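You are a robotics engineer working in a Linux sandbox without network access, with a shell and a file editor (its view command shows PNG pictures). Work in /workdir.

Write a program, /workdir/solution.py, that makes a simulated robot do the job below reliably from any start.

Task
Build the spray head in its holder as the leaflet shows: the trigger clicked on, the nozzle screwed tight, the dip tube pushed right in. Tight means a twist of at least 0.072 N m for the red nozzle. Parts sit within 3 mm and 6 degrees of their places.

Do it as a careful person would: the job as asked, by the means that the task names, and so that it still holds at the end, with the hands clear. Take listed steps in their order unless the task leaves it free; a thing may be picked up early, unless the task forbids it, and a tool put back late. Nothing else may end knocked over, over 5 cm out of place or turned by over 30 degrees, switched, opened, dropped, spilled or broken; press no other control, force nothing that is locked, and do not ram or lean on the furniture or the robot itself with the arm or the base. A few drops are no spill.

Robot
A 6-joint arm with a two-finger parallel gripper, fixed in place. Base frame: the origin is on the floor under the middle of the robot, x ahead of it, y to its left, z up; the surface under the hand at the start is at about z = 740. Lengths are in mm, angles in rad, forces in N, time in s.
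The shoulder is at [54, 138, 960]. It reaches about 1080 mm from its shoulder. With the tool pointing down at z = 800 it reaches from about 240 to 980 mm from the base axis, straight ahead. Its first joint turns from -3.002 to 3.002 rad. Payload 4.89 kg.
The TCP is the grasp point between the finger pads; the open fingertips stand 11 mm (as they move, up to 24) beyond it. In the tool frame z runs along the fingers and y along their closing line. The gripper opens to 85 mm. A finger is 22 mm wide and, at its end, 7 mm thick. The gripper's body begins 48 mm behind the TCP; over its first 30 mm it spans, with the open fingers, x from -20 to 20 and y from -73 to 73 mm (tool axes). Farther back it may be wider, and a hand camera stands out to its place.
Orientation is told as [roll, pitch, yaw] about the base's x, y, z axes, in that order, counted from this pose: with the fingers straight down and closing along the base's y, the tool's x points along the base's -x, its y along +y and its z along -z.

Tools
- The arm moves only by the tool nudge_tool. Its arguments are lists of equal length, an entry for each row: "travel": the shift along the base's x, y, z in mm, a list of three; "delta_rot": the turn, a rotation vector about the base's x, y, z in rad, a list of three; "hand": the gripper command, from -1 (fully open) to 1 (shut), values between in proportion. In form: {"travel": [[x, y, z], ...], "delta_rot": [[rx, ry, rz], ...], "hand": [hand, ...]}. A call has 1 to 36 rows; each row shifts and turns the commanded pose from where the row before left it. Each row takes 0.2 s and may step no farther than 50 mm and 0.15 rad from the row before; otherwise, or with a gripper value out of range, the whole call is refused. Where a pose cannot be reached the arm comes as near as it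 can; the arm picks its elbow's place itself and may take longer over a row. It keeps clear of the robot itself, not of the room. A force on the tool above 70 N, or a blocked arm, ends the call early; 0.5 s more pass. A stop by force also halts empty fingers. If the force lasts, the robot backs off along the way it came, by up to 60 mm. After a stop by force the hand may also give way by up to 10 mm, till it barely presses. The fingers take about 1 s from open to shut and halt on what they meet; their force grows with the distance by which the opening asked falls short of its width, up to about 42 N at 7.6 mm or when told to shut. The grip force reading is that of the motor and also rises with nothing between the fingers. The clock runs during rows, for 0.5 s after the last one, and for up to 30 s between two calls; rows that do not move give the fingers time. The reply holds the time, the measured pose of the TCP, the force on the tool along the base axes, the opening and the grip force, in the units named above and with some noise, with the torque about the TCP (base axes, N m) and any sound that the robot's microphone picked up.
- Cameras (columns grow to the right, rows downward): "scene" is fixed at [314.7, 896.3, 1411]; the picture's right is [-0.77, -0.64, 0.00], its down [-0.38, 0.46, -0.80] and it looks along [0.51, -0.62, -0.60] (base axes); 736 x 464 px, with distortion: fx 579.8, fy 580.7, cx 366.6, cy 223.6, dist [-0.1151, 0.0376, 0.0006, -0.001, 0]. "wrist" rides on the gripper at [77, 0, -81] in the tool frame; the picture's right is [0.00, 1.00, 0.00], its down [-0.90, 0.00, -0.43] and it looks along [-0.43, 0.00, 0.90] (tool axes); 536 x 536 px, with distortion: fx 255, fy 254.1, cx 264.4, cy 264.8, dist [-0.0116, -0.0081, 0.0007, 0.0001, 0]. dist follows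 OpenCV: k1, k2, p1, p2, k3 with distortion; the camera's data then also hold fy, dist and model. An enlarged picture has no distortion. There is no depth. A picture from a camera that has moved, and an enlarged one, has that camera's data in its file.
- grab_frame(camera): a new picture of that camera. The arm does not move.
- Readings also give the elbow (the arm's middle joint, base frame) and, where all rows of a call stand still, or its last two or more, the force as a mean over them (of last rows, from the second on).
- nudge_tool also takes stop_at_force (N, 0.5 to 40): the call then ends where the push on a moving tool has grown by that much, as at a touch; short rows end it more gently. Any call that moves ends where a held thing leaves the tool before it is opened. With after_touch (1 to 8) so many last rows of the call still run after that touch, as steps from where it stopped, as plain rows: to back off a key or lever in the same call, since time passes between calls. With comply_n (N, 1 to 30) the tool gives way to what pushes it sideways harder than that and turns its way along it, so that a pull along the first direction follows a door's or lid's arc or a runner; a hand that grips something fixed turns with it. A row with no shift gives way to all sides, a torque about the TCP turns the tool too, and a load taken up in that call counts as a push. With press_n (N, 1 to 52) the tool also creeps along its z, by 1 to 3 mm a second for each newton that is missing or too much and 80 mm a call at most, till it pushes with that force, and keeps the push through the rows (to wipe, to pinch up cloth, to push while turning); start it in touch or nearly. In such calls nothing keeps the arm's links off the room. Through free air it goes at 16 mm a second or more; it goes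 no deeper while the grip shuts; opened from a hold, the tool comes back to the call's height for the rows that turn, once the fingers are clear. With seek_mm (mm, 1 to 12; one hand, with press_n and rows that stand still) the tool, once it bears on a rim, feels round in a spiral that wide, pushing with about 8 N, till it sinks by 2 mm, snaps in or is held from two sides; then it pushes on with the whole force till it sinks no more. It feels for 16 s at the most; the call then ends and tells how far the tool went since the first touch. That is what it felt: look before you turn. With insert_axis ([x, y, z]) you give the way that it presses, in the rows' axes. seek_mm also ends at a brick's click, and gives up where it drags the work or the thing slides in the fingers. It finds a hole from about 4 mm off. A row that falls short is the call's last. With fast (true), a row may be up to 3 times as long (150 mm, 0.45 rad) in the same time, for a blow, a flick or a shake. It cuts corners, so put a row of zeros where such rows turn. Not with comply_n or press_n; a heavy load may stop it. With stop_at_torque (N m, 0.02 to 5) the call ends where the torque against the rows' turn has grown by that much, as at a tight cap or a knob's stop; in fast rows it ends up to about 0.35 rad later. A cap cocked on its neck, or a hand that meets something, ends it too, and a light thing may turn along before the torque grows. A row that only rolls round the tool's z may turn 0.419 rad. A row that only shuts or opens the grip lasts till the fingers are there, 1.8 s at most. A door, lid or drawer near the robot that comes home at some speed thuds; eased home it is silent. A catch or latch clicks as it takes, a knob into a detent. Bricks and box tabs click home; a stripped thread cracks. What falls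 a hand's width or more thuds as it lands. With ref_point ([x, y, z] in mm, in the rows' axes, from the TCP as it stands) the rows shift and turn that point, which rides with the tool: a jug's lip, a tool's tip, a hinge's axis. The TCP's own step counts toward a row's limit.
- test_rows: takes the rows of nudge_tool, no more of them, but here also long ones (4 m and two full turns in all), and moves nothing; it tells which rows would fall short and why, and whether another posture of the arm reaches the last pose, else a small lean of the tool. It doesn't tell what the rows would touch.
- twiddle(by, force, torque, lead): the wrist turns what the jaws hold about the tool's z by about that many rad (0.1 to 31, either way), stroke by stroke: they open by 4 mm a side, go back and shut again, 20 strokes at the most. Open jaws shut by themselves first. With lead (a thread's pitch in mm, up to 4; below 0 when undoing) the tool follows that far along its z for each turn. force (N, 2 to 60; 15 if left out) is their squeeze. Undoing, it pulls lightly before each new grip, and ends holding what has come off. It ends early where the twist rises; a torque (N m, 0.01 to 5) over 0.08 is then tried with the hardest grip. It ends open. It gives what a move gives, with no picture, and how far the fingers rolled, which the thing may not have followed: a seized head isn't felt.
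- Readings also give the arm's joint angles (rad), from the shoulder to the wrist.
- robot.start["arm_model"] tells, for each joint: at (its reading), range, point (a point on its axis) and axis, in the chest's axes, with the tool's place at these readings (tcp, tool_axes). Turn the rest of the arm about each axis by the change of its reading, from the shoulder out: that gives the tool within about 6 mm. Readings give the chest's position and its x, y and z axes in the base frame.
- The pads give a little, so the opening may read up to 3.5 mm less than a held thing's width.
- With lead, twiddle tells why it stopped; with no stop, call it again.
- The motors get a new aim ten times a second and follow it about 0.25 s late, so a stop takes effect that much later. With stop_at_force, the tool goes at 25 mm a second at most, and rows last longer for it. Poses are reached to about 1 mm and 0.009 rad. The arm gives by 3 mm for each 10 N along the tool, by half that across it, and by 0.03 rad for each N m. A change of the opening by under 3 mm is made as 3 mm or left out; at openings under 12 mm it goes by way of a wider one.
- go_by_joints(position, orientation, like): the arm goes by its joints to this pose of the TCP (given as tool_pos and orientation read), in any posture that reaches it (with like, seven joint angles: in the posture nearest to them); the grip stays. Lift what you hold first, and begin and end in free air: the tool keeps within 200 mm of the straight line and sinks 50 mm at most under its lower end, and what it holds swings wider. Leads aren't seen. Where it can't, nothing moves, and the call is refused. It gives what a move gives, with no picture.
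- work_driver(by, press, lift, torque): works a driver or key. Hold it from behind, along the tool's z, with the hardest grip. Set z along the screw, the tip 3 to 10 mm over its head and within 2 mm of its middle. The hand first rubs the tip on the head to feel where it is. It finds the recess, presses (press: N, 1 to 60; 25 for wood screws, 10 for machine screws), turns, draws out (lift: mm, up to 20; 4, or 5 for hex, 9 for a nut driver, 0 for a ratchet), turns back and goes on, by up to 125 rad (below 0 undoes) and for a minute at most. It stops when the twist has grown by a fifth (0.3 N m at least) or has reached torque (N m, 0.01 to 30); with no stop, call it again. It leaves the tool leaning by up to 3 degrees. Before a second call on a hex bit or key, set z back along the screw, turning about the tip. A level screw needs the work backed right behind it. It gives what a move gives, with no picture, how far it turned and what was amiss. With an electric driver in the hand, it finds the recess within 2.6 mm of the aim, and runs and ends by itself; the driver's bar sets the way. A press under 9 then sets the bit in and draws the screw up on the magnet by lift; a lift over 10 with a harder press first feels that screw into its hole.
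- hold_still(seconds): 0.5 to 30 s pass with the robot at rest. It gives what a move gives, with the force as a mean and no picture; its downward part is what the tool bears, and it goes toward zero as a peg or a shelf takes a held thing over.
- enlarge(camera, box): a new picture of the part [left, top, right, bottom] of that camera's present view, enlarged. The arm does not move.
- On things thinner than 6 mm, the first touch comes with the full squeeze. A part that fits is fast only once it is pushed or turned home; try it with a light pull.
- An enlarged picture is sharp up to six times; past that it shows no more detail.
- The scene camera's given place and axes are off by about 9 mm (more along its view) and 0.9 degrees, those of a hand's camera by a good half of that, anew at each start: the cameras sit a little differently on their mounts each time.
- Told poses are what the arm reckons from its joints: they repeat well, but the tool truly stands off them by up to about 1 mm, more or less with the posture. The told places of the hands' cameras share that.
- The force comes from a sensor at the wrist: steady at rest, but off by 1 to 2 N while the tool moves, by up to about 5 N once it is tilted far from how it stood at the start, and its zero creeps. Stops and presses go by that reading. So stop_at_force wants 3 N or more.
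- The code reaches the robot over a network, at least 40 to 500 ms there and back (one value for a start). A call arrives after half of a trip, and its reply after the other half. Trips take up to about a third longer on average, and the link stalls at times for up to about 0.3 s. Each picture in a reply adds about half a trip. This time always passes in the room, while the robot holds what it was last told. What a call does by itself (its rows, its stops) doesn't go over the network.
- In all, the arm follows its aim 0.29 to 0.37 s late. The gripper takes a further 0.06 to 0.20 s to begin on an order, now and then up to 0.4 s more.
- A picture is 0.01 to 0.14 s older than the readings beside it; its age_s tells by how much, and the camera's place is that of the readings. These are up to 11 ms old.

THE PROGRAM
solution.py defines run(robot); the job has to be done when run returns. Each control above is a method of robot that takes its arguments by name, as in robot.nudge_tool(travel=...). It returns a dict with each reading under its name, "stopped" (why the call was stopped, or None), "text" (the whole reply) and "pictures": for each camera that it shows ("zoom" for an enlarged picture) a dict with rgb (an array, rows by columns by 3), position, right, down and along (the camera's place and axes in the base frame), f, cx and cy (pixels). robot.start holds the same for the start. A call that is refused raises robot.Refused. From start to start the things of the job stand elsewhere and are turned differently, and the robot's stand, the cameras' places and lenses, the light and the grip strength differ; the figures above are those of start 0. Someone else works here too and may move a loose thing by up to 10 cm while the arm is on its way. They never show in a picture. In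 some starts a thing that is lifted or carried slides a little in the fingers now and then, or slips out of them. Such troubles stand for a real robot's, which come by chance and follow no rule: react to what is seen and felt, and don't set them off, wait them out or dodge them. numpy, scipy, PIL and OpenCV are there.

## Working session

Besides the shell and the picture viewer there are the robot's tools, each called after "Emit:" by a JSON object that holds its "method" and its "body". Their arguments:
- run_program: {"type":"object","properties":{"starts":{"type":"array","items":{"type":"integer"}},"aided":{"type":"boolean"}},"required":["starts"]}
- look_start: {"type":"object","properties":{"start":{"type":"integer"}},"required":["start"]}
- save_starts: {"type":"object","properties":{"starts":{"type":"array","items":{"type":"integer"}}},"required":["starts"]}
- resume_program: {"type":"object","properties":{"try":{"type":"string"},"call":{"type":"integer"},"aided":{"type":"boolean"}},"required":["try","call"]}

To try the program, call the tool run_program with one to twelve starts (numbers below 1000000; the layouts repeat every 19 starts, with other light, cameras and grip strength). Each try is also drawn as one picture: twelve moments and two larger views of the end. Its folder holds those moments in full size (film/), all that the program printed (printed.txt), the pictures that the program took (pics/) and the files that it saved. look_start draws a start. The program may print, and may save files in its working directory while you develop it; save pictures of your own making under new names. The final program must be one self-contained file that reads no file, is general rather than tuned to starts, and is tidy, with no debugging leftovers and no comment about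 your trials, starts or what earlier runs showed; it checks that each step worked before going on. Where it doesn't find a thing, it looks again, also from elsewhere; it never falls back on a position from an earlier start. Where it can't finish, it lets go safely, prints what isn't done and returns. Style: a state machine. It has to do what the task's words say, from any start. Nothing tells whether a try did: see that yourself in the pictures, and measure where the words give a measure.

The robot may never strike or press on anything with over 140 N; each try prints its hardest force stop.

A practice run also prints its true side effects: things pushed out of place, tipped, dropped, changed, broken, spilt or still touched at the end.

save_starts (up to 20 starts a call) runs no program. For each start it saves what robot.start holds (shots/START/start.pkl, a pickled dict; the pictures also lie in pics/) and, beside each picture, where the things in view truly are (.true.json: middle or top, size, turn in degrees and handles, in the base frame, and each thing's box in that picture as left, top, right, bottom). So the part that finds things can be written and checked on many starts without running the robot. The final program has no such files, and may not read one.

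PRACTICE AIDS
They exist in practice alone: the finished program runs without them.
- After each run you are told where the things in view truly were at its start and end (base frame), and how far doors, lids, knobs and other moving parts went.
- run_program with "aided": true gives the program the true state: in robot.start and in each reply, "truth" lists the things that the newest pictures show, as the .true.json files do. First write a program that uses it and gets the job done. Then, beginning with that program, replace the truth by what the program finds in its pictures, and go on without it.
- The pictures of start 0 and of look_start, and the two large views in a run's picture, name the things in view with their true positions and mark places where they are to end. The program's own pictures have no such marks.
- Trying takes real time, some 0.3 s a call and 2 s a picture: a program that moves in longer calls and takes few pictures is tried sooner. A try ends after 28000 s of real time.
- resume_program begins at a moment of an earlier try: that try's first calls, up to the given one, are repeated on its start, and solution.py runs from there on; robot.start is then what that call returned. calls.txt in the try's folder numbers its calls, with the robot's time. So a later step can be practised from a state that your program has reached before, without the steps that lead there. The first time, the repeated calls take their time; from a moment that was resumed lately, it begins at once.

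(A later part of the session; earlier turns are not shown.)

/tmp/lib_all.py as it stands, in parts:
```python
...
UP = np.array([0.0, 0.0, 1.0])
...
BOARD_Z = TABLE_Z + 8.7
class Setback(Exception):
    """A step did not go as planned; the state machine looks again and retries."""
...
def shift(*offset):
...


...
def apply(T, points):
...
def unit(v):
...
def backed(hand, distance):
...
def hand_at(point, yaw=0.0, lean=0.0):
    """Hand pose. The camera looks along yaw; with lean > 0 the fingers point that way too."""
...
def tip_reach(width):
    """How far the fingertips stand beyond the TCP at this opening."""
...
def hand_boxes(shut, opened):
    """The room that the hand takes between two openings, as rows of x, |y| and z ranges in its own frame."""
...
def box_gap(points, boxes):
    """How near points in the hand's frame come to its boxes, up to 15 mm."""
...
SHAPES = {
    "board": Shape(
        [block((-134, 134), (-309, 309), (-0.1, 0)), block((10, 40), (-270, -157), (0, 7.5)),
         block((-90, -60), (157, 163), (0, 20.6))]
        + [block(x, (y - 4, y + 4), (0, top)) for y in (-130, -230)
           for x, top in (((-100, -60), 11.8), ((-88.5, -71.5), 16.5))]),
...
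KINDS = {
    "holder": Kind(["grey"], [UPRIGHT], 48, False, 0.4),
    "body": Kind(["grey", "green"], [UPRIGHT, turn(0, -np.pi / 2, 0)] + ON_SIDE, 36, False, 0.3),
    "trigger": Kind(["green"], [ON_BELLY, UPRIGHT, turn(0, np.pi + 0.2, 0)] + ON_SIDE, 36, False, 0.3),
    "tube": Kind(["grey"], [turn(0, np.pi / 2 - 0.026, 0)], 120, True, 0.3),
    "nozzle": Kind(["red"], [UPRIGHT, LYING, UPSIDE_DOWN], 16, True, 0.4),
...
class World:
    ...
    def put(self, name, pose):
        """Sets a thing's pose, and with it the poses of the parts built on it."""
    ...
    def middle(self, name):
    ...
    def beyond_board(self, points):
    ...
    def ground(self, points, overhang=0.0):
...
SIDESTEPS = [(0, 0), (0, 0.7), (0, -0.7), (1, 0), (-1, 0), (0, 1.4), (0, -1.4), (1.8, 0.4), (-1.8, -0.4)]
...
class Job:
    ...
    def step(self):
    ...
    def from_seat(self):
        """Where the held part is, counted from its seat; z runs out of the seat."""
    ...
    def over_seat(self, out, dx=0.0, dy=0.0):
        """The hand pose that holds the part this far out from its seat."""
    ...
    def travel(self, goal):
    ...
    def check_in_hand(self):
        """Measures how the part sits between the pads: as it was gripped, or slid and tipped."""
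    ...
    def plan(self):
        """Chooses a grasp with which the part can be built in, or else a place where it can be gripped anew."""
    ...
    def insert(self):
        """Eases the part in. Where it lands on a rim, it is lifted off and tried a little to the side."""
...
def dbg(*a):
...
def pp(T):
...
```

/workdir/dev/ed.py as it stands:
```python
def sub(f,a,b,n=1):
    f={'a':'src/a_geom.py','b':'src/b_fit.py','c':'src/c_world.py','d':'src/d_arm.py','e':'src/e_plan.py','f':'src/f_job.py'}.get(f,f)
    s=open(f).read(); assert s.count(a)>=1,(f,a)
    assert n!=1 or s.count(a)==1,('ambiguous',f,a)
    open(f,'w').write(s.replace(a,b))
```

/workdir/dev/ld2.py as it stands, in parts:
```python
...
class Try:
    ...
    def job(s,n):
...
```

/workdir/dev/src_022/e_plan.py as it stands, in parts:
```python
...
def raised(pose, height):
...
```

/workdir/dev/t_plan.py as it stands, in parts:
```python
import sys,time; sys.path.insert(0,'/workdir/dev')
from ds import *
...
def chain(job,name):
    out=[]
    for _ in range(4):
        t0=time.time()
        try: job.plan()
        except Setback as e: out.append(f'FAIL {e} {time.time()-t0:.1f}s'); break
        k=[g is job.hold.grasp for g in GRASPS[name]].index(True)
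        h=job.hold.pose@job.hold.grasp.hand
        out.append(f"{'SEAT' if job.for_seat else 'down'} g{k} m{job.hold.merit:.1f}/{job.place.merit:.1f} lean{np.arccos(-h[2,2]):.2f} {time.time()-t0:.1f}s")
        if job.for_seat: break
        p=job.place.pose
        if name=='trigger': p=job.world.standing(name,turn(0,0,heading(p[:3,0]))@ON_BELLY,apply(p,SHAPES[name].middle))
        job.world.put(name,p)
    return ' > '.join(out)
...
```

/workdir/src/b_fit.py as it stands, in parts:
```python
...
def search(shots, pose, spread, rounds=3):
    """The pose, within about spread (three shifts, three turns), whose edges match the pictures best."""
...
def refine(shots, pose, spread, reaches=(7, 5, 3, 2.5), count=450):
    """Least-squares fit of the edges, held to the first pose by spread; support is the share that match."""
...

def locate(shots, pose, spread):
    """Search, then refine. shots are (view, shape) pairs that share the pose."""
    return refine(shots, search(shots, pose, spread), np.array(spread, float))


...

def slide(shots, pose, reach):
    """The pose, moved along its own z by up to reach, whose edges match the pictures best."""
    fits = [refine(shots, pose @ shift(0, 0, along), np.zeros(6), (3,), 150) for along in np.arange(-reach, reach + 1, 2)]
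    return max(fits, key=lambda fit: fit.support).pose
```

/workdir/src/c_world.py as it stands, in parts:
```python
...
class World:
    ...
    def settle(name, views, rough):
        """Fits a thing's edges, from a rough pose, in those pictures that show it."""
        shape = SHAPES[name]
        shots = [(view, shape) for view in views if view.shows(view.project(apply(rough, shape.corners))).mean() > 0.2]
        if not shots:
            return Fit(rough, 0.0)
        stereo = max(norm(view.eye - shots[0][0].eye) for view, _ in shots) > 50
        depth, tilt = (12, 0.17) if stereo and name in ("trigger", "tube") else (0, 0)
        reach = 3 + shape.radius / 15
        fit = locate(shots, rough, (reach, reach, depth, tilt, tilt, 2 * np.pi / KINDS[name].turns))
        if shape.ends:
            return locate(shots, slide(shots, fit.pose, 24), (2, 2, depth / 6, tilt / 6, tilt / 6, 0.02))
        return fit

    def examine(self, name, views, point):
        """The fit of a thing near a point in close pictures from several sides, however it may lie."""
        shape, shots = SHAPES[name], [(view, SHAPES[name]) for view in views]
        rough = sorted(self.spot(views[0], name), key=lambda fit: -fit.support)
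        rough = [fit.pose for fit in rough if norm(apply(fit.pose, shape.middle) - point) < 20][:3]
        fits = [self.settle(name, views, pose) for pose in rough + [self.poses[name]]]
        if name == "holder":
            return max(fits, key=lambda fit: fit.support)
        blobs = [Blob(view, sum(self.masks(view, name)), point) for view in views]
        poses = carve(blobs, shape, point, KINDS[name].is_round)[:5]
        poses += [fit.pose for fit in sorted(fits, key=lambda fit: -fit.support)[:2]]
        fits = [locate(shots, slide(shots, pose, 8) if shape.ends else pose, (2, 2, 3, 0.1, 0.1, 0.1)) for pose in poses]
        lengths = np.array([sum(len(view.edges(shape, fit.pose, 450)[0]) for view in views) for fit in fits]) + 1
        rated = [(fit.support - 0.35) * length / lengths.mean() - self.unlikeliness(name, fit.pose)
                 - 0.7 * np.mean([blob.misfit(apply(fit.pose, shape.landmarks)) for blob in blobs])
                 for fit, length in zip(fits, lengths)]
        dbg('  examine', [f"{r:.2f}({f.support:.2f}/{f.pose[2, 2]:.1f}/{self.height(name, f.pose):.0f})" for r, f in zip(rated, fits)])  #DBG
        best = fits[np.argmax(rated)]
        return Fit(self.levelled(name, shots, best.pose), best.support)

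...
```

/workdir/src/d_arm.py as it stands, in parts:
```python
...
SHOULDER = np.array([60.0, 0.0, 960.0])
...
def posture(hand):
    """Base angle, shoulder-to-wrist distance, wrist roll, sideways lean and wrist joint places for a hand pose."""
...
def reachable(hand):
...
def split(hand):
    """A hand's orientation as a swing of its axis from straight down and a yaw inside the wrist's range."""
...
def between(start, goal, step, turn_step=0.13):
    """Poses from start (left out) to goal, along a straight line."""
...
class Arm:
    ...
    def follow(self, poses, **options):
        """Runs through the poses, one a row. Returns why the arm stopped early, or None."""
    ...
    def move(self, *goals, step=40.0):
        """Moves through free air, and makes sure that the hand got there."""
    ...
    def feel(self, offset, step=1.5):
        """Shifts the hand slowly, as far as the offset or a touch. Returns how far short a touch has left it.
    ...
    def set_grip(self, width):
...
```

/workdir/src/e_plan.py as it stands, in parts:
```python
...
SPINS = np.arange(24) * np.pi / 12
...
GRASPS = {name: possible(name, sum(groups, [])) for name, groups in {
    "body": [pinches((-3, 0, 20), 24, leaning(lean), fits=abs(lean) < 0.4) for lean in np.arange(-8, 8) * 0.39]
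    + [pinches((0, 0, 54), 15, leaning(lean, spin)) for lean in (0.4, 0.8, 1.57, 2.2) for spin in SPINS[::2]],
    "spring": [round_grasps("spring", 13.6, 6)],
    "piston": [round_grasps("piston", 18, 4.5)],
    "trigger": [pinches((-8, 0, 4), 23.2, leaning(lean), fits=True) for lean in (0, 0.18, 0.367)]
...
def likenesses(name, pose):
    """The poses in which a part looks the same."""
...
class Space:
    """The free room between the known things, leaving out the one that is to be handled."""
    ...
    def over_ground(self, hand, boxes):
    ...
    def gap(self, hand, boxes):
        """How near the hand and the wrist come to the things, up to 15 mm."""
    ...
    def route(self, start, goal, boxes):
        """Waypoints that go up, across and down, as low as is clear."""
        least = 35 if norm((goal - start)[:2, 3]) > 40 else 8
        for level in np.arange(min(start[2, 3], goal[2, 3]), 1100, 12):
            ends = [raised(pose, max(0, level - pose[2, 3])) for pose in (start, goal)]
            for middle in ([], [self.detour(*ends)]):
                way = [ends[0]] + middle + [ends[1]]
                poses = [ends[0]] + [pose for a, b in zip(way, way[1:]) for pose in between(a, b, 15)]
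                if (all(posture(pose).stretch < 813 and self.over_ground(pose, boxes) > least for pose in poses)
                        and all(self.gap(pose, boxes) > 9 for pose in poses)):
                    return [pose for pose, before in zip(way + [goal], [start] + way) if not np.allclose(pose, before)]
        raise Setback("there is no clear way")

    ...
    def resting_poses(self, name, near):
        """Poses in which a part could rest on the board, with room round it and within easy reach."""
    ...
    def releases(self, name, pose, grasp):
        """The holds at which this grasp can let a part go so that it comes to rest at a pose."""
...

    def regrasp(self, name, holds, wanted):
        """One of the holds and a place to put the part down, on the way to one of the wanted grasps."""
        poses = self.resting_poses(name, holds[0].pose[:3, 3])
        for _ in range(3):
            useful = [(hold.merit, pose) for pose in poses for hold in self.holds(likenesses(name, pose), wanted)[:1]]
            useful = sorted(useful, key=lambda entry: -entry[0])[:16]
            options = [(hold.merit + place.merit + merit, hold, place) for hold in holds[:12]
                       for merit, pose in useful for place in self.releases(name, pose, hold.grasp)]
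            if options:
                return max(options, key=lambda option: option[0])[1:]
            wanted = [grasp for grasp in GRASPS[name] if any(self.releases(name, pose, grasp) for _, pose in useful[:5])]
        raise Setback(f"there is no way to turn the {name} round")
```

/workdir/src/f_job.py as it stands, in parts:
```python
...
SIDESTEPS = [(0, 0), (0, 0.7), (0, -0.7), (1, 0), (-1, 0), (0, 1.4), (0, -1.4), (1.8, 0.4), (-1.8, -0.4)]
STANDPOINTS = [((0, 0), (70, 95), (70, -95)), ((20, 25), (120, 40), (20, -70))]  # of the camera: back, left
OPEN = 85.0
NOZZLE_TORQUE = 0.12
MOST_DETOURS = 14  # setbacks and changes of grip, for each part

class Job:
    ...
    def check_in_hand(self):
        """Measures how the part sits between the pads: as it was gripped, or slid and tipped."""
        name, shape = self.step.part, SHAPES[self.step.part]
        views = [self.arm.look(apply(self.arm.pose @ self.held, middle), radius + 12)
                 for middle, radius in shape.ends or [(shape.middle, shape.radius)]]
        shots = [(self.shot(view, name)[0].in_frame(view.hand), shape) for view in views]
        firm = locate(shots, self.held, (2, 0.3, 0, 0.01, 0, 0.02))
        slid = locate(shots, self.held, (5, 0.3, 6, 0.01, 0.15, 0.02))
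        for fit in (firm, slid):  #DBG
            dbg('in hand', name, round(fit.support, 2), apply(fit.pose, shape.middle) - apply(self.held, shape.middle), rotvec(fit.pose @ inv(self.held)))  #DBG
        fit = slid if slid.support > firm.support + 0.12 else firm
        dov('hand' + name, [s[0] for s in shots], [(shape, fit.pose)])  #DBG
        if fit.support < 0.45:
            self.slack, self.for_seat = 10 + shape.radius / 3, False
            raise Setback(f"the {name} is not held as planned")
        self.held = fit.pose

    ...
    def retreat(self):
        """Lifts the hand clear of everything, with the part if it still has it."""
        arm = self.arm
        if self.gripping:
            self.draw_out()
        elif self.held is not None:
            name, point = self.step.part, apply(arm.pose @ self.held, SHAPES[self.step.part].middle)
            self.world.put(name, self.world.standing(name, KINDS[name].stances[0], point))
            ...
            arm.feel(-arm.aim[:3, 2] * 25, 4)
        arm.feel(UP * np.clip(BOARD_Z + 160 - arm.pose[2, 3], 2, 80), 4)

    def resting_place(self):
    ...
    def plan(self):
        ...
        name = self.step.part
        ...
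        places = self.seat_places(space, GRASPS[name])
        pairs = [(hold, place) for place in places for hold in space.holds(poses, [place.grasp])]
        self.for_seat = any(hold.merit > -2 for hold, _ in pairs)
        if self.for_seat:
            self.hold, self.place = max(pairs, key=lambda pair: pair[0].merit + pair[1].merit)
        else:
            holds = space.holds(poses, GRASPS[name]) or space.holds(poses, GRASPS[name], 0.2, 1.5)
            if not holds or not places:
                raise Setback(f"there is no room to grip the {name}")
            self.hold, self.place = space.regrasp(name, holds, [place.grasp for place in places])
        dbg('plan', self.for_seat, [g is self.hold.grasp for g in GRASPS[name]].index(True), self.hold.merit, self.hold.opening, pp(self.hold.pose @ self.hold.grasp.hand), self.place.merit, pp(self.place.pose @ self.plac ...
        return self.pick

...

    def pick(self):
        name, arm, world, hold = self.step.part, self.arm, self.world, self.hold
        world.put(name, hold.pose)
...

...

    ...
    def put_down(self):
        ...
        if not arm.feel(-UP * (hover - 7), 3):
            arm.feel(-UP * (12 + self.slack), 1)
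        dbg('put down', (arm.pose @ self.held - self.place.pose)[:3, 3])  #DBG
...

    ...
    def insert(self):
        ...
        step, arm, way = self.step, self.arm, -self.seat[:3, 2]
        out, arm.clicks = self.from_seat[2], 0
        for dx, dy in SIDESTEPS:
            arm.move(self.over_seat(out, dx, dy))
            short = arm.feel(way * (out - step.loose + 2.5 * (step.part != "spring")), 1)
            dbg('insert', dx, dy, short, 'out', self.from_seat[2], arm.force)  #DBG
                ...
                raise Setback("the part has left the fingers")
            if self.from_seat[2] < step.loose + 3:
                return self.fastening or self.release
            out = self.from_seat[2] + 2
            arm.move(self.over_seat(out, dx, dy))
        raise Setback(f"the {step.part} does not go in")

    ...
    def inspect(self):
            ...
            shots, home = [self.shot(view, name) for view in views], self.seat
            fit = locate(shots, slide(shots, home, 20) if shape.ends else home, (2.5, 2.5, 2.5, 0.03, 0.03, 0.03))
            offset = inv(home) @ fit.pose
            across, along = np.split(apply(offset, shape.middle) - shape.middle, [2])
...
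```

```bash
cd /workdir; cut -c1-260 runs/023_start51/debug.txt | sed -n '/STATE find pin/,/STATE find nozzle/p' | grep -v "stopped\|scan\|examine" | head -90; cut -c1-260 runs/023_start51/debug.txt | sed -n '/STATE find tube/,$p' | grep -v "scan\|examine" | head -70
```

```text
[202] STATE find pin t=421 cpu=72
[209] study pin [] 0.774 [531.03 149.55 769.22] x->-145.7 z[-0.021  0.018 -1.   ] middle [530.81 149.73 759.22] TRUE [530.0, 149.0, 759.0] yaw -135.0 tilt 0
[209] STATE plan pin t=431 cpu=76
[209] plan True 0 6.883 17.0 [531.44 149.2  788.82] x->-174.9 z[-0.021  0.018 -1.   ] 2.932 [-0.    0.   39.61] x->-64.6 z[ 0. -0. -1.]
[209] STATE pick pin t=431 cpu=76
[212] confirm pin False 0.72 [-0.4  -0.27 -0.  ] 0.0
[212] line up [-0.4  -0.27  0.  ] [-0. -0.  0.]
[216] gripped 8.1 of 8.0 short 0.0 standoff 15 [-0.1 -0.1  0.4] [0.0, -0.02, 0.01]
[217] STATE carry pin t=449 cpu=76
[218] in hand pin 0.58 [ 0.79 -0.43  0.  ] [ 0.02 -0.    0.01]
[218] in hand pin 0.54 [-3.   -0.24  5.74] [ 0.01  0.03 -0.  ]
[221] in hand pin 0.6 [ 0.08 -0.01  0.  ] [ 0.01 -0.   -0.  ]
[221] in hand pin 0.77 [-5.82  0.25  6.96] [-0.   -0.11 -0.01]
[222] confirm body True 0.93 [-0.07  0.04  0.  ] 0.0
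[222] line up [-1.71 -0.81  7.28] [-0.04  0.1  -0.01]
[224] in hand pin 0.7 [ 0.02 -0.01 -0.  ] [ 0.   -0.   -0.02]
[224] in hand pin 0.74 [-0.09 -0.01  0.18] [ 0.    0.   -0.01]
[225] confirm body True 0.92 [ 0.27  0.19 -0.  ] -0.0
[225] line up [ 0.31  0.14 -0.  ] [ 0.    0.   -0.02]
[226] STATE insert pin t=464 cpu=79
[230] insert 0 0 9.115 out 6.615 [ 0.1 -0.4  0.9]
[235] insert 0 0.7 9.015 out 6.413 [ 0.  -0.4  0.5]
[240] insert 0 -0.7 8.912 out 6.511 [ 0.  -0.4  2.3]
[245] insert 1 0 9.212 out 6.519 [-0.1  0.2  0.2]
[250] insert -1 0 8.819 out 6.208 [0.  0.  2.7]
[255] insert 0 1.4 8.908 out 6.413 [-0.2  0.4  0.9]
[260] insert 0 -1.4 9.115 out 6.616 [0.3 0.2 0.6]
[265] insert 1.8 0.4 9.015 out 6.522 [-0.5  0.1  2.6]
[270] insert -1.8 -0.4 9.223 out 6.505 [ 0.4 -0.6  0.6]
[271] setback: the pin does not go in
[271] STATE recover pin t=534 cpu=79
[273] STATE find pin t=538 cpu=79
[280] study holder [] 0.888 [577.54 338.94 748.7 ] x->-94.7 z[-0. -0.  1.] middle [577.54 338.94 771.6 ] TRUE [577.0, 338.0, 772.0] yaw -95.0 tilt 0
[280] STATE replan pin t=548 cpu=82
[280] STATE carry pin t=548 cpu=83
[281] in hand pin 0.66 [ 0.3  -0.08 -0.  ] [-0.01  0.   -0.01]
[281] in hand pin 0.79 [-1.22  0.2   4.08] [0.01 0.24 0.01]
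[284] in hand pin 0.73 [-0.01 -0.01 -0.  ] [-0.    0.   -0.01]
[284] in hand pin 0.74 [ 5.3  -0.13 -7.94] [-0.   -0.12  0.02]
[285] confirm body True 0.93 [ 0.42 -0.72  0.  ] 0.0
[285] line up [ 0.37 -0.61  0.  ] [ 0.    0.   -0.01]
[286] STATE insert pin t=561 cpu=84
[290] insert 0 0 6.405 out 3.906 [-0.5  0.1  0.7]
[295] insert 0 0.7 6.706 out 4.207 [-0.3  0.3  0.6]
[300] insert 0 -0.7 6.606 out 4.005 [-0.1  0.4  0.2]
[305] insert 1 0 6.305 out 3.811 [-0.3 -0.1  0.2]
[310] insert -1 0 6.711 out 4.1 [-0.4 -0.2  0.4]
[315] insert 0 1.4 6.501 out 4.006 [0.2 0.4 0.3]
[320] insert 0 -1.4 6.406 out 3.806 [0.1 0.  0.5]
[325] insert 1.8 0.4 6.506 out 3.916 [-0.3  0.4  0.3]
[332] insert -1.8 -0.4 6.315 out 3.805 [-0.6 -0.1  2.1]
[333] setback: the pin does not go in
[333] STATE recover pin t=636 cpu=84
[335] STATE find pin t=640 cpu=84
[342] study holder [] 0.909 [577.58 338.89 748.7 ] x->-94.7 z[-0. -0.  1.] middle [577.58 338.89 771.6 ] TRUE [577.0, 338.0, 772.0] yaw -95.0 tilt 0
[342] STATE replan pin t=648 cpu=87
[342] STATE put_down pin t=648 cpu=87
[345] put down [ 0.42  0.2  -5.08]
[347] STATE find pin t=666 cpu=88
[355] study pin [] 0.748 [492.21 616.28 768.77] x->4.2 z[ 0.003  0.001 -1.   ] middle [492.23 616.29 758.77] TRUE [492.0, 616.0, 759.0] yaw -101.0 tilt 0
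[355] STATE plan pin t=677 cpu=91
[355] plan True 0 6.964 17.0 [492.15 616.27 788.39] x->-138.4 z[ 0.003  0.001 -1.   ] 2.931 [ 0.   -0.   39.61] x->-64.6 z[-0.  0. -1.]
[355] STATE pick pin t=677 cpu=91
[358] confirm pin False 0.82 [-0.13 -0.1  -0.  ] 0.0
[358] line up [-0.13 -0.1   0.  ] [0. 0. 0.]
[362] gripped 8.1 of 8.0 short 0.0 standoff 15 [-0.2 -0.1  0. ] [0.02, -0.02, 0.0]
[363] STATE carry pin t=694 cpu=91
[364] in hand pin 0.75 [ 1.15 -0.13  0.  ] [0.01 0.   0.  ]
[364] in hand pin 0.7 [-0.13 -0.11  1.98] [0.   0.02 0.01]
[367] in hand pin 0.79 [ 0.03 -0.02  0.  ] [ 0.   -0.    0.02]
[367] in hand pin 0.55 [ 3.13 -0.24  8.96] [-0.   -0.18  0.01]
[368] confirm body True 0.98 [0.65 0.07 0.  ] -0.0
[368] line up [ 0.71 -0.01 -0.  ] [0.   0.   0.02]
[369] STATE insert pin t=704 cpu=93
[372] insert 0 0 2.096 out -0.403 [-0.1 -0.2  0.6]
[372] STATE release pin t=713 cpu=93
[374] STATE inspect pin t=717 cpu=93
[381] base 0.651 [-0.16  0.03 -0.  ] 0.003
[381] AFTER pin 0.704 0.593 [-0.53  0.5 ] [0.02] 0.006 False TRUE [584.0, 416.0, 841.0] yaw -121.0 tilt 0 TRUE [582.0, 391.0, 809.0] yaw -95.0 tilt 0
[381] STATE find nozzle t=726 cpu=94
[415] STATE find tube t=850 cpu=102
[422] study tube [] 0.863 [428.98 401.46 751.36] x->-171.2 z[ 0.198 -0.98   0.028] middle [443.99 326.99 753.49] TRUE [443.0, 327.0, 753.0] yaw -79.0 tilt 2
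[422] STATE plan tube t=860 cpu=110
[422] plan True 1 6.283 15 [438.55 354.02 773.49] x->-78.6 z[ 0.006 -0.027 -1.   ] 6.416 [-20.77   0.    49.  ] x->151.2 z[ 1. -0.  0.]
[422] STATE pick tube t=860 cpu=110
[425] confirm tube False 0.91 [-0.51 -0.82 -0.  ] 0.0
[425] line up [-0.5  -0.82 -0.  ] [-0. -0.  0.]
[429] gripped 6.1 of 6 short 0.0 standoff 15 [ 0.  -0.1  0. ] [0.02, 0.0, 0.02]
[430] STATE carry tube t=884 cpu=111
[432] in hand tube 0.67 [ 0.54  0.01 -0.  ] [ 0. -0. -0.]
[432] in hand tube 0.82 [0.54 0.06 1.94] [ 0.01 -0.03 -0.  ]
[436] in hand tube 0.72 [-0.01 -0.11 -0.  ] [-0.01 -0.   -0.  ]
[436] in hand tube 0.57 [-0.03 -0.06 -0.06] [ 0.  0. -0.]
[437] confirm holder False 0.88 [ 0.17  0.3  -0.  ] -0.003
[437] line up [-0.29  0.33  0.  ] [-0.   -0.01 -0.  ]
[438] STATE lay_tube tube t=898 cpu=113
[441] lay 0 0.0 [-0.4  0.2  1.2]
[441] STATE insert tube t=905 cpu=113
[443] insert 0 0 0.0 out 2.538 [-0.7 -0.4 -0.1]
[443] STATE push_tube tube t=914 cpu=113
[444] press [0.5 0.8 0.1] 1.079 [-0.5 -1.5  0.1] [0.06, 0.02, 0.02] 6.1
[445] press [0.5 1.  0.3] 3.123 [-1.1 -3.5  0.3] [0.01, 0.02, 0.04] 6.1
[446] press [0.5 1.  0.3] 2.733 [-1.2 -3.1  0.2] [-0.01, 0.01, 0.04] 6.1
[447] press [-0.1  1.4  0.2] 6.869 [-1.8 -7.2  2.3] [0.02, 0.06, 0.09] 6.1
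[448] press [0.3 1.6 0.3] 8.813 [-2.4 -9.1  1.1] [-0.06, 0.06, 0.09] 6.1
[449] STATE release tube t=922 cpu=113
[451] STATE inspect tube t=926 cpu=113
[458] base 0.888 [-0.01 -0.04  0.  ] 0.002
[458] AFTER tube 0.674 0.513 [-0.2  -0.43] [13.35] 0.01 True TRUE [573.0, 290.0, 789.0] yaw -95.0 tilt 0 TRUE [582.0, 391.0, 809.0] yaw -94.0 tilt 0
[464] base 0.877 [0.08 0.08 0.  ] 0.001
[464] AFTER tube 0.628 0.511 [-0.22 -0.49] [16.69] 0.011 True TRUE [573.0, 290.0, 789.0] yaw -95.0 tilt 0 TRUE [582.0, 391.0, 809.0] yaw -94.0 tilt 0
[464] setback: the tube is not home
[464] STATE plan tube t=946 cpu=120
[464] plan True 1 6.413 15 [575.98 317.59 810.67] x->-95.2 z[ 0.     0.004 -1.   ] 6.416 [-20.77   0.    49.  ] x->130.4 z[ 1. -0.  0.]
[464] STATE pick tube t=946 cpu=120
[467] confirm tube False 0.94 [-0.11 -1.07 -0.  ] -0.002
[467] line up [-0.2  -1.07 -0.  ] [-0.  0. -0.]
[471] gripped 6.1 of 6 short 0.0 standoff 19 [ 0.  -0.2 -0.6] [-0.03, 0.04, 0.02]
[473] STATE carry tube t=971 cpu=120
[475] in hand tube 0.72 [1.46 0.04 0.  ] [ 0. -0. -0.]
[475] in hand tube 0.74 [ 0.61 -0.05  2.45] [-0.01 -0.02 -0.  ]
[479] in hand tube 0.72 [ 0.01 -0.01  0.  ] [ 0.  0. -0.]
[479] in hand tube 0.65 [-0.86 -0.    2.39] [-0.   -0.02  0.  ]
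[480] confirm holder False 0.86 [-0.14  0.21 -0.  ] -0.004
[480] line up [-0.27  0.23 -0.  ] [ 0.  0. -0.]
[481] STATE lay_tube tube t=983 cpu=122
[484]   stopped: stopped in row 9: the force on the tool changed by as much as was asked; the commanded pose now lies on the row's line, as far along as the tool got
[486] lay 0 0.5 [ 0.1  0.5 -0.2]
[486] STATE insert tube t=993 cpu=122
[488]   stopped: stopped in row 20: the force on the tool changed by as much as was asked; the commanded pose now lies on the row's line, as far along as the tool got
[490] insert 0 0 0.0 out 3.255 [-0.1 -0.6  1.9]
[490] STATE push_tube tube t=1004 cpu=122
[491] press [ 0.3  0.7 -0.2] -0.265 [-0.5 -0.3 -0.2] [0.02, 0.06, -0.03] 6.1
[492] press [ 0.3  0.9 -0.3] 2.32 [-1.6 -2.8  1.7] [0.03, 0.07, -0.01] 6.1
[493] press [ 0.4  1.1 -0.2] 5.512 [-2.8 -5.9  2.5] [0.05, 0.08, -0.01] 6.1
[494] press [0.2 1.5 0.1] 6.021 [-0.6 -6.6  2. ] [0.02, 0.04, 0.0] 6.1
[495] press [0.2 1.7 0.2] 8.273 [-1.3 -8.8  2.5] [-0.05, 0.05, 0.0] 6.1
[496] STATE release tube t=1012 cpu=122
[498] STATE inspect tube t=1016 cpu=122
[505] base 0.886 [0.36 0.11 0.  ] 0.004
[505] AFTER tube 0.906 0.742 [-0.49  0.16] [-0.42] 0.004 True TRUE [574.0, 291.0, 789.0] yaw -95.0 tilt 0 TRUE [582.0, 392.0, 809.0] yaw -95.0 tilt 0
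[505] STATE find  t=1026 cpu=124
[505] STATE finish  t=1026 cpu=124
[509] FINAL body 0.829 0.696 TRUE [582.0, 392.0, 809.0] yaw -95.0 tilt 0
[509] FINAL trigger 0.85 0.617 TRUE [581.0, 384.0, 834.0] yaw -95.0 tilt 0
[509] FINAL nozzle 0.874 0.728 TRUE [584.0, 416.0, 844.0] yaw 35.0 tilt 0
[509] FINAL TRUE [577.0, 339.0, 772.0] yaw -95.0 tilt 0 TRUE [574.0, 291.0, 789.0] yaw -95.0 tilt 0
```

```bash
cd /workdir; cat > dev/t_slide.py <<'EOF'
import pickle,glob,sys,os,numpy as np
from scipy.spatial.transform import Rotation as R
np.set_printoptions(precision=1,suppress=True)
def hand(r):
    return R.from_euler('xyz',r['orientation']).as_matrix()@np.diag([-1,1,-1]), np.array(r['tool_pos'])
for d in sorted(sum([glob.glob(f'runs/{a}*') for a in sys.argv[1:]],[])):
    if not os.path.exists(d+'/log.pkl'): continue
    L=pickle.load(open(d+'/log.pkl','rb')); last={}; grip=None; pose=None
    for n,(name,k,r) in enumerate(L):
        if 'tool_pos' in r:
            pose=hand(r); shut=name=='nudge_tool' and k['hand'][0]>0.99 and r['width']>1.5
            if shut and grip is None:
                Rm,p=pose
                c=[(np.linalg.norm(np.array(t['centre'])-p-Rm[:,2]*20),nm) for nm,t in last.items() if nm in('body','spring','piston','trigger','pin','nozzle','tube')]
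                nm=min(c)[1]; grip=(nm,Rm.T@(np.array(last[nm]['centre'])-p),n,Rm[2].copy()); prev=grip[1]
            if not shut: grip=None
        for t in r.get('truth') or []:
            nm=t['name'].split()[-1]; last[nm]=t
            if grip and nm==grip[0] and r['pictures']:
                Rm,p=pose; q=Rm.T@(np.array(t['centre'])-p)
                if np.linalg.norm(q-prev)>1.9: print(os.path.basename(d),grip[2],n,nm,'at',grip[1],'moved',q-prev,'tilt',t['tilt'],'down',-Rm[2])
                prev=q
EOF
python3 dev/t_slide.py 01 02
```

```text
013_start6 55 58 trigger at [-27.7   0.1  13.4] moved [-1.5 -0.1  6.9] tilt 8 down [ 0. -0.  1.]
014_start6 1 8 piston at [-21.   -0.9  61.3] moved [  1.2   0.5 -20.1] tilt 0 down [0. 0. 1.]
016_start21 257 271 tube at [24.   0.2 21.7] moved [-3.8  0.3 12.8] tilt 72 down [-0. -0.  1.]
016_start21 257 283 tube at [24.   0.2 21.7] moved [ 1.4 -0.6 -2.2] tilt 72 down [-0.  0.  1.]
016_start21 257 290 tube at [24.   0.2 21.7] moved [ 1.7  0.  -9.1] tilt 64 down [-0.  0.  1.]
016_start21 315 320 tube at [21.2  0.9 23.4] moved [ 1.1 -1.7 -0.1] tilt 69 down [-0. -0.  1.]
016_start21 315 332 tube at [21.2  0.9 23.4] moved [0.6 1.8 0.6] tilt 69 down [-0.  0.  1.]
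016_start21 315 347 tube at [21.2  0.9 23.4] moved [0.2 2.2 0.2] tilt 69 down [-0. -0.  1.]
016_start21 379 384 tube at [21.5  1.3 23.6] moved [ 0.1 -2.6  0.2] tilt 72 down [-0. -0.  1.]
016_start21 379 400 tube at [21.5  1.3 23.6] moved [-0.4 -2.   0.1] tilt 72 down [-0. -0.  1.]
016_start23 289 294 tube at [-12.   -1.   21.3] moved [0.8 1.1 2.7] tilt 37 down [-0.  0.  1.]
016_start23 289 316 tube at [-12.   -1.   21.3] moved [-1.1  0.5 -5.6] tilt 10 down [0. 0. 1.]
016_start23 339 370 tube at [-9.   0.2 20.8] moved [ 0.1  0.  -4.8] tilt 12 down [0. 0. 1.]
016_start23 400 404 tube at [-10.9   0.6  21.6] moved [ 1.2 -0.4  1.7] tilt 38 down [-0.  0.  1.]
016_start23 400 426 tube at [-10.9   0.6  21.6] moved [-0.6 -0.4 -4.2] tilt 9 down [0. 0. 1.]
016_start23 449 453 tube at [-10.    0.5  21.3] moved [-0.1 -0.7  1.8] tilt 38 down [-0.  0.  1.]
016_start23 449 475 tube at [-10.    0.5  21.3] moved [-0.6 -0.6 -4.2] tilt 10 down [0. 0. 1.]
016_start23 510 516 tube at [-9.7  0.7 22.6] moved [ 1.3 -0.5  6. ] tilt 72 down [ 0. -0.  1.]
016_start23 510 534 tube at [-9.7  0.7 22.6] moved [ 3.  -0.4  3.8] tilt 76 down [-0. -0.  1.]
016_start23 510 541 tube at [-9.7  0.7 22.6] moved [-4.5 -0.3 -8.1] tilt 67 down [ 0.2 -0.   1. ]
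022_start39 288 292 tube at [-8.3  0.4 22.1] moved [ 1.1 -0.3 -1.7] tilt 24 down [-0.  0.  1.]
022_start43 161 165 trigger at [31.   1.8 23.9] moved [-1.2 -2.2 -0.6] tilt 1 down [-0.4 -0.   0.9]
022_start44 99 103 spring at [ 0.8  1.3 26.3] moved [-0.1 -1.9 -0.1] tilt 3 down [0. 0. 1.]
022_start44 309 313 tube at [27.3  1.  21.7] moved [-2.4 -1.3 -0.1] tilt 0 down [-0. -0.  1.]
022_start45 61 65 body at [28.7  0.1  8.6] moved [ 1.  -0.5  2.8] tilt 4 down [ 0. -0.  1.]
022_start45 179 197 trigger at [28.4 -0.  13.3] moved [-0.   0.3  2. ] tilt 12 down [ 0.2 -0.   1. ]
022_start45 273 296 trigger at [29.4  0.3 13.3] moved [-0.5  0.3  2.1] tilt 1 down [0. 0. 1.]
022_start45 320 324 trigger at [29.4 -0.3 13.2] moved [1.  0.4 2.4] tilt 3 down [ 0. -0.  1.]
022_start46 196 200 trigger at [-27.4   0.7  13.8] moved [-0.9  0.   1.9] tilt 2 down [ 0. -0.  1.]
022_start46 358 392 tube at [26.1  0.6 21.7] moved [-0.2  0.8  2.1] tilt 3 down [-0. -0.  1.]
022_start46 566 578 tube at [26.1  1.1 21.8] moved [-0.9 -0.3  2.6] tilt 3 down [-0. -0.  1.]
022_start47 191 195 spring at [ 0.6  1.7 27.1] moved [ 0.2 -2.1 -0.3] tilt 1 down [ 0. -0.  1.]
023_start42 38 43 body at [-26.7   1.4   7.8] moved [-1.6 -1.2  3. ] tilt 3 down [ 0. -0.  1.]
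023_start42 158 163 trigger at [-28.9   0.9  12.3] moved [-0.7  0.5  3.7] tilt 4 down [0. 0. 1.]
023_start47 38 43 body at [-28.5   0.1   8.1] moved [-1.3  0.4  1.7] tilt 2 down [ 0. -0.  1.]
023_start51 38 43 body at [-26.7  -0.3   7.7] moved [ 0.  -0.4  2.7] tilt 4 down [-0. -0.  1.]
023_start51 155 157 trigger at [-27.6   0.8  13.9] moved [-0.7 -1.9 -0.8] tilt 21 down [-0.4  0.   0.9]
023_start55 138 140 spring at [ 0.8 -1.4 26.5] moved [-0.6  1.8 -0.3] tilt 7 down [0. 0. 1.]
023_start55 170 172 piston at [-0.5 -0.9 26.2] moved [ 0.   1.9 -0.5] tilt 5 down [ 0. -0.  1.]
```

```bash
cd /workdir; python3 dev/sh.py 023_start51 'ov*_218_*' 'ov*_221_*' 'ov*_224_*' 'ov*_281_*' 'ov*_364_*' 'ov*_367_*'
```

```text
6
```

View /tmp/a.jpg

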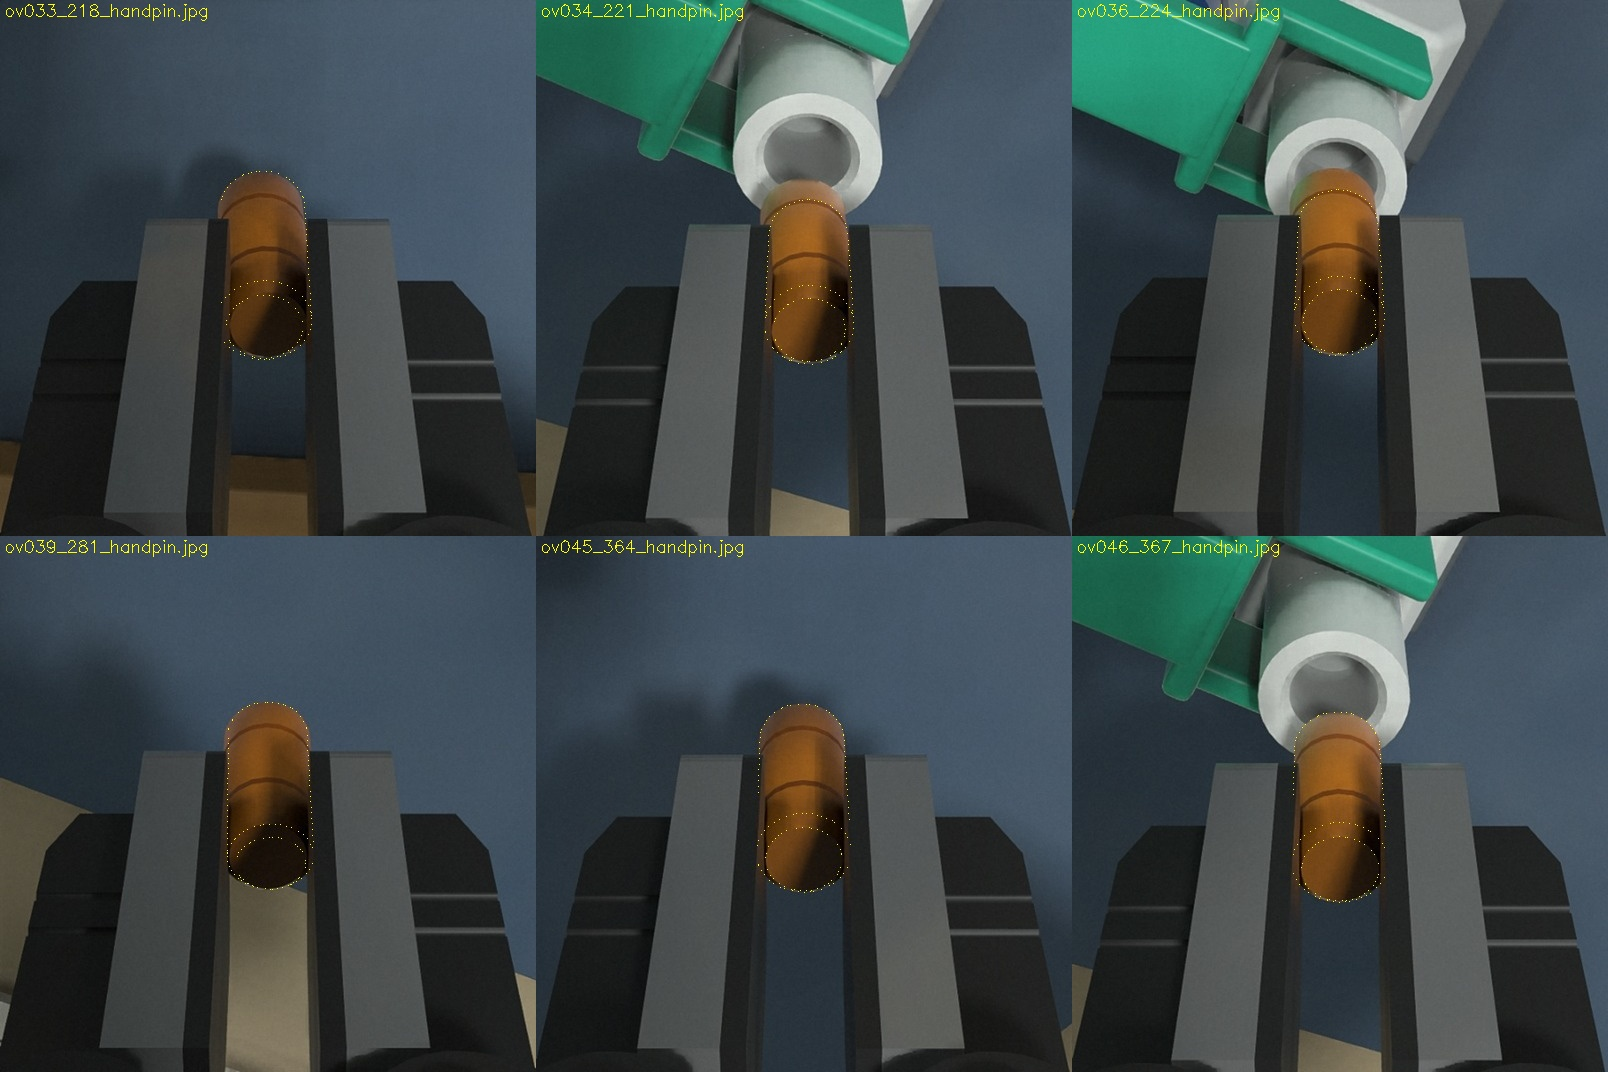

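```bash
cd /workdir; python3 - <<'EOF'
import sys; sys.path.insert(0,'/workdir/dev')
from ed import *
# long things
sub('b','''def locate(shots, pose, spread):
    """Search, then refine. shots are (view, shape) pairs that share the pose."""
    return refine(shots, search(shots, pose, spread), np.array(spread, float))
''','''def locate(shots, pose, spread, lengthwise=0):
    """Search, then refine. shots are (view, shape) pairs that share the pose.

    A long thing is also tried farther along itself, by up to lengthwise.
    """
    fit = refine(shots, search(shots, pose, spread), np.array(spread, float))
    if not (lengthwise and shots[0][1].ends):
        return fit
    slid = best_fit(refine(shots, fit.pose @ shift(0, 0, along), np.zeros(6), (3,), 150)
                    for along in range(-lengthwise, lengthwise + 1, 2))
    return best_fit([fit, locate(shots, slid.pose, np.minimum(spread, (2, 2, 2, 0.03, 0.03, 0.02)))])


def best_fit(fits):
    return max(fits, key=lambda fit: fit.support)
''')
s=open('src/b_fit.py').read(); s=s[:s.index('\n\ndef slide(')]; open('src/b_fit.py','w').write(s)
sub('c','''        fit = locate(shots, rough, (reach, reach, depth, tilt, tilt, 2 * np.pi / KINDS[name].turns))
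        if shape.ends:
            return locate(shots, slide(shots, fit.pose, 24), (2, 2, depth / 6, tilt / 6, tilt / 6, 0.02))
        return fit
''','''        return locate(shots, rough, (reach, reach, depth, tilt, tilt, 2 * np.pi / KINDS[name].turns), 24)
''')
sub('c','''            return max(fits, key=lambda fit: fit.support)
''','''            return best_fit(fits)
''')
sub('c','''        fits = [locate(shots, slide(shots, pose, 8) if shape.ends else pose, (2, 2, 3, 0.1, 0.1, 0.1)) for pose in poses]
''','''        fits = [locate(shots, pose, (2, 2, 3, 0.1, 0.1, 0.1), 8) for pose in poses]
''')
sub('f','''            fit = locate(shots, slide(shots, home, 20) if shape.ends else home, (2.5, 2.5, 2.5, 0.03, 0.03, 0.03))
''','''            fit = locate(shots, home, (2.5, 2.5, 2.5, 0.03, 0.03, 0.03), 20)
''')
# planner
s=open('src/e_plan.py').read(); s=s[:s.index('    def regrasp(')]
s+='''    def regrasps(self, name, holds, wanted):
        """Pairs of a hold and a place to put the part down, which lead on to one of the wanted grasps."""
        poses = self.resting_poses(name, self.world.middle(name))
        for _ in range(3):
            useful = [(hold.merit, pose) for pose in poses for hold in self.holds(likenesses(name, pose), wanted)[:1]]
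            useful = sorted(useful, key=lambda entry: -entry[0])[:16]
            pairs = []
            for hold in holds:
                if not pairs or hold.merit > pairs[0][0].merit - 2:
                    pairs += [(hold, place._replace(merit=place.merit + merit))
                              for merit, pose in useful for place in self.releases(name, pose, hold.grasp)]
            if pairs:
                return pairs
            wanted = [grasp for grasp in GRASPS[name]
                      if any(self.releases(name, pose, grasp) for _, pose in useful[:5])]
        return []

    def shove(self, name):
        """The first and the last pose of shut fingers that push a part out of a corner, or None."""
        world, shape, boxes = self.world, SHAPES[name], hand_boxes(0, 0)
        skin = apply(world.poses[name], shape.skin)
        target = apply(world.poses[name], shape.ends[-1][0] if shape.ends else shape.middle)
        bottom, top = skin[:, 2].min(), skin[norm((skin - target)[:, :2], axis=1) < 11, 2].max()
        things = cKDTree(self.points[self.points[:, 2] > bottom + 2, :2])
        ways = np.c_[np.cos(SPINS), np.sin(SPINS), 0 * SPINS]
        to_edge = world.beyond_board(target + 25 * ways) * np.sign(world.beyond_board(target))
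        rooms = np.minimum(things.query((target + 25 * ways)[:, :2])[0], to_edge.clip(max=40))
        heights = [z for z in world.ground(target) + np.array((1.5, 4, 7, 10, 13.5)) if z < top - 1]
        for k, z in sorted(product(range(len(ways)), heights), key=lambda option: option[1] - rooms[option[0]]):
            for side in SPINS[::6]:
                hand = hand_at((*target[:2], z + tip_reach(0)), SPINS[k] + side)
                backs = [shift(*-distance * ways[k]) @ hand for distance in range(8, 100, 2)]
                first = next((pose for pose in backs if box_gap(apply(inv(pose), skin), boxes) > 2), backs[-1])
                poses = [raised(first, height) for height in (40, 20, 8)]
                poses += [shift(*distance * ways[k]) @ first for distance in range(0, 29, 7)]
                if all(reachable(pose) and self.over_ground(pose, boxes) > 1 and self.gap(pose, boxes) > 1.5
                       for pose in poses):
                    return first, poses[-1]
        return None
'''
open('src/e_plan.py','w').write(s)
sub('e','''        least = 35 if norm((goal - start)[:2, 3]) > 40 else 8
''','''        least = 35 if norm((goal - start)[:2, 3]) > 40 else 8
        reach = max(812, posture(start).stretch, posture(goal).stretch) + 1
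''')
sub('e','posture(pose).stretch < 813 and','posture(pose).stretch < reach and')
sub('f','''        pairs = [(hold, place) for place in places for hold in space.holds(poses, [place.grasp])]
        self.for_seat = any(hold.merit > -2 for hold, _ in pairs)
        if self.for_seat:
            self.hold, self.place = max(pairs, key=lambda pair: pair[0].merit + pair[1].merit)
        else:
            holds = space.holds(poses, GRASPS[name]) or space.holds(poses, GRASPS[name], 0.2, 1.5)
            if not holds or not places:
                raise Setback(f"there is no room to grip the {name}")
            self.hold, self.place = space.regrasp(name, holds, [place.grasp for place in places])
''','''        pairs = [(hold, place) for place in places for hold in space.holds(poses, [place.grasp]) if hold.merit > POOR]
        self.for_seat = bool(pairs)
        if not pairs:
            holds = [hold for hold in space.holds(poses, GRASPS[name]) if hold.merit > POOR]
            if not holds and self.detours < MOST_DETOURS / 2 and space.shove(name):
                return self.shove
            holds = holds or space.holds(poses, GRASPS[name], 0.2)
            pairs = space.regrasps(name, holds, [place.grasp for place in places])
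        if not pairs:
            raise Setback(f"there is no room to grip the {name}")
        self.hold, self.place = max(pairs, key=lambda pair: pair[0].merit + pair[1].merit)
''')
sub('f','''    def pick(self):
''','''    def shove(self):
        """Pushes a part that lies too close to something else out into the open."""
        name, arm = self.step.part, self.arm
        first, last = Space(self.world, name).shove(name)
        standoff = Space(self.world).standoff(first, 0)
        dbg('shove', pp(first), pp(last))  #DBG
        self.detours += 1
        arm.set_grip(0)
        self.travel(backed(first, standoff))
        if arm.feel(-UP * standoff, 3) > 1.5:
            raise Setback(f"the fingers met something on the way down to the {name}")
        arm.follow(between(arm.aim, last, 2.5), stop_at_force=12)
        self.world.put(name, shift(*0.5 * (last - first)[:3, 3]) @ self.world.poses[name])
        arm.feel(UP * (standoff + 10), 4)
        return self.find

    def pick(self):
''')
sub('f','''MOST_DETOURS = 14''','''POOR = -2  # the merit of a hold that is only taken for want of any other
MOST_DETOURS = 14''')
sub('f','''        arm.feel(UP * np.clip(BOARD_Z + 160 - arm.pose[2, 3], 2, 80), 4)
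''','''        rise = np.clip(BOARD_Z + 160 - arm.pose[2, 3], 2, 80)
        too_far = max(posture(raised(arm.aim, rise)).stretch - 805, 0)
        arm.feel(UP * rise + too_far * unit((SHOULDER - arm.aim[:3, 3]) * (1, 1, 0)), 4)
''')
sub('f','''        slid = locate(shots, self.held, (5, 0.3, 6, 0.01, 0.15, 0.02))
''','''        slid = locate(shots, firm.pose, (1, 0.3, 5, 0.01, 0.15, 0.02))
''')
sub('f','''        fit = slid if slid.support > firm.support + 0.12 else firm
''','''        fit = slid if slid.support > firm.support + 1.5 / shape.radius else firm  # a small part's depth is unsure
''')
sub('f','''arm.feel(-UP * (12 + self.slack), 1)''','''arm.feel(-UP * (20 + self.slack), 1)''')
sub('f','''        out, arm.clicks = self.from_seat[2], 0
        for dx, dy in SIDESTEPS:
            arm.move(self.over_seat(out, dx, dy))
''','''        out, arm.clicks = self.from_seat[2], 0
        for dx, dy in BODY_SIDESTEPS if step.part == "body" else SIDESTEPS:
            arm.move(self.over_seat(out, dx, dy))
''')
sub('f','''            if self.from_seat[2] < step.loose + 3:
                return self.fastening or self.release
            out = self.from_seat[2] + 2
            arm.move(self.over_seat(out, dx, dy))
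''','''            if self.from_seat[2] < step.loose + 2.5:
                return self.fastening or self.release
            out = step.clear + 3
            arm.move(self.over_seat(out, dx, dy), step=4)
            self.check_in_hand()
''')
sub('f','''STANDPOINTS =''','''BODY_SIDESTEPS = [(-0.7, 0), (-1.5, 0), (0.1, 0), (-0.7, 1), (-0.7, -1), (0.9, 0), (-2.3, 0)]  # its back slides in best
STANDPOINTS =''')
sub('dev/t_plan.py','''        try: job.plan()
''','''        try: nxt=job.plan()
''')
sub('dev/t_plan.py','''        k=[g is''','''        if nxt==job.shove:
            a,b=Space(job.world,name).shove(name); out.append(f"shove {(b-a)[:2,3].round()} z{a[2,3]-tip_reach(0):.1f} {time.time()-t0:.1f}s")
            job.world.put(name,shift(*0.8*(b-a)[:3,3])@job.world.poses[name]); continue
        k=[g is''')
sub('dev/t_plan.py','np.arccos(-h[2,2])','np.arccos(min(1,-h[2,2]))')
EOF
python3 dev/mkdata.py '023*'; ls data | wc -l; timeout 500 python3 dev/t_plan.py 'spring*023s41_[89]*' 'spring*023s54_1[03]*' 'pin*023s39_2*' 'tube*023s55_3[4-8]*' 'tube*023s51*' 'trigger*023s[45]6*'
```

```text
385
body 74 6
spring 21 1
piston 21 1
trigger 38 6
pin 21 1
nozzle 21 1
tube 14 2
pin_023s39_244 0.80 err [0.1 0.5 0.9] tilt 180/0 3.2s | SEAT g0 m7.0/3.0 lean0.01 0.3s
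pin_023s39_262 0.67 err [0.  0.2 1. ] tilt 90/90 3.6s | down g19 m4.7/9.5 lean0.00 10.0s > down g8 m4.5/11.6 lean0.79 3.3s > SEAT g0 m7.0/3.0 lean0.00 0.3s
pin_023s39_285 0.75 err [0.3 0.6 0.4] tilt 90/90 3.7s | down g5 m4.5/11.6 lean0.79 3.2s > SEAT g0 m7.0/3.0 lean0.00 0.3s
spring_023s41_87 0.76 err [ 0.7 -0.2 -1.1] tilt 90/90 4.0s | shove [  0. -28.] z741.5 1.7s > shove [  0. -28.] z741.5 1.3s > FAIL there is no room to grip the spring 30.8s
spring_023s41_95 0.72 err [-0.1 -0.3  0.1] tilt 90/90 3.8s | shove [14. 24.] z750.0 1.2s > down g5 m3.3/11.5 lean0.79 1.1s > SEAT g0 m7.0/2.5 lean0.00 0.2s
spring_023s54_107 0.75 err [ 1.6 -1.   0.3] tilt 90/90 3.8s | down g9 m7.0/11.6 lean0.00 11.6s > down g6 m4.6/11.5 lean0.79 2.4s > SEAT g0 m6.9/2.8 lean0.00 0.3s
spring_023s54_130 0.71 err [1.6 0.4 1.5] tilt 90/90 4.2s | down g6 m4.6/11.5 lean0.79 2.4s > SEAT g0 m6.9/2.8 lean0.00 0.3s
trigger_023s46_136 0.89 err [1.7 0.3 0.8] tilt 21/21 5.4s | down g22 m6.6/13.7 lean0.07 2.3s > SEAT g0 m5.9/3.2 lean0.37 0.2s
trigger_023s46_154 0.84 err [ 1.6 -0.4  0.6] tilt 20/21 5.8s | down g26 m6.6/13.7 lean0.06 2.4s > SEAT g0 m5.9/3.2 lean0.37 0.2s
trigger_023s46_177 0.85 err [ 1.6 -0.4  0.9] tilt 21/21 5.0s | SEAT g0 m5.9/3.2 lean0.36 0.2s
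trigger_023s56_178 0.89 err [-1.7  0.  -0.1] tilt 21/21 4.9s | down g26 m6.0/13.7 lean0.07 2.6s > SEAT g0 m5.9/3.4 lean0.37 0.2s
trigger_023s56_202 0.86 err [-0.7 -0.3  0.2] tilt 21/21 5.0s | SEAT g0 m5.8/3.4 lean0.37 0.2s
tube_023s51_422 0.86 err [ 1.  -0.   0.5] tilt 88/2 9.6s | SEAT g1 m6.3/6.4 lean0.03 0.1s
tube_023s55_340 0.87 err [-0.7  0.2  0.4] tilt 89/16 8.1s | shove [-27.   7.] z750.0 1.7s > SEAT g1 m6.3/6.4 lean0.02 0.1s
tube_023s55_348 0.79 err [-0.9 -0.2  0.9] tilt 89/16 8.2s | shove [-27.   7.] z750.0 1.9s > SEAT g1 m6.3/6.4 lean0.01 0.1s
tube_023s55_356 0.87 err [-0.5  0.5  0.4] tilt 89/16 8.5s | shove [-27.   7.] z750.0 1.9s > SEAT g1 m6.3/6.4 lean0.02 0.1s
tube_023s55_364 0.88 err [-0.6  0.5  0.5] tilt 89/16 7.9s | shove [-27.   7.] z750.0 2.0s > SEAT g1 m6.3/6.4 lean0.02 0.1s
tube_023s55_372 0.86 err [-0.5  0.7  0.6] tilt 89/16 9.7s | shove [-27.   7.] z750.0 1.9s > SEAT g1 m6.2/6.4 lean0.02 0.1s
tube_023s55_380 0.86 err [-0.5 -0.2  0.2] tilt 89/16 8.7s | shove [-27.   7.] z750.0 1.6s > SEAT g1 m6.3/6.4 lean0.01 0.1s
tube_023s55_388 0.86 err [-0.7  0.5  0.8] tilt 89/16 8.3s | shove [-27.   7.] z750.0 1.9s > SEAT g1 m6.2/6.4 lean0.02 0.1s
```

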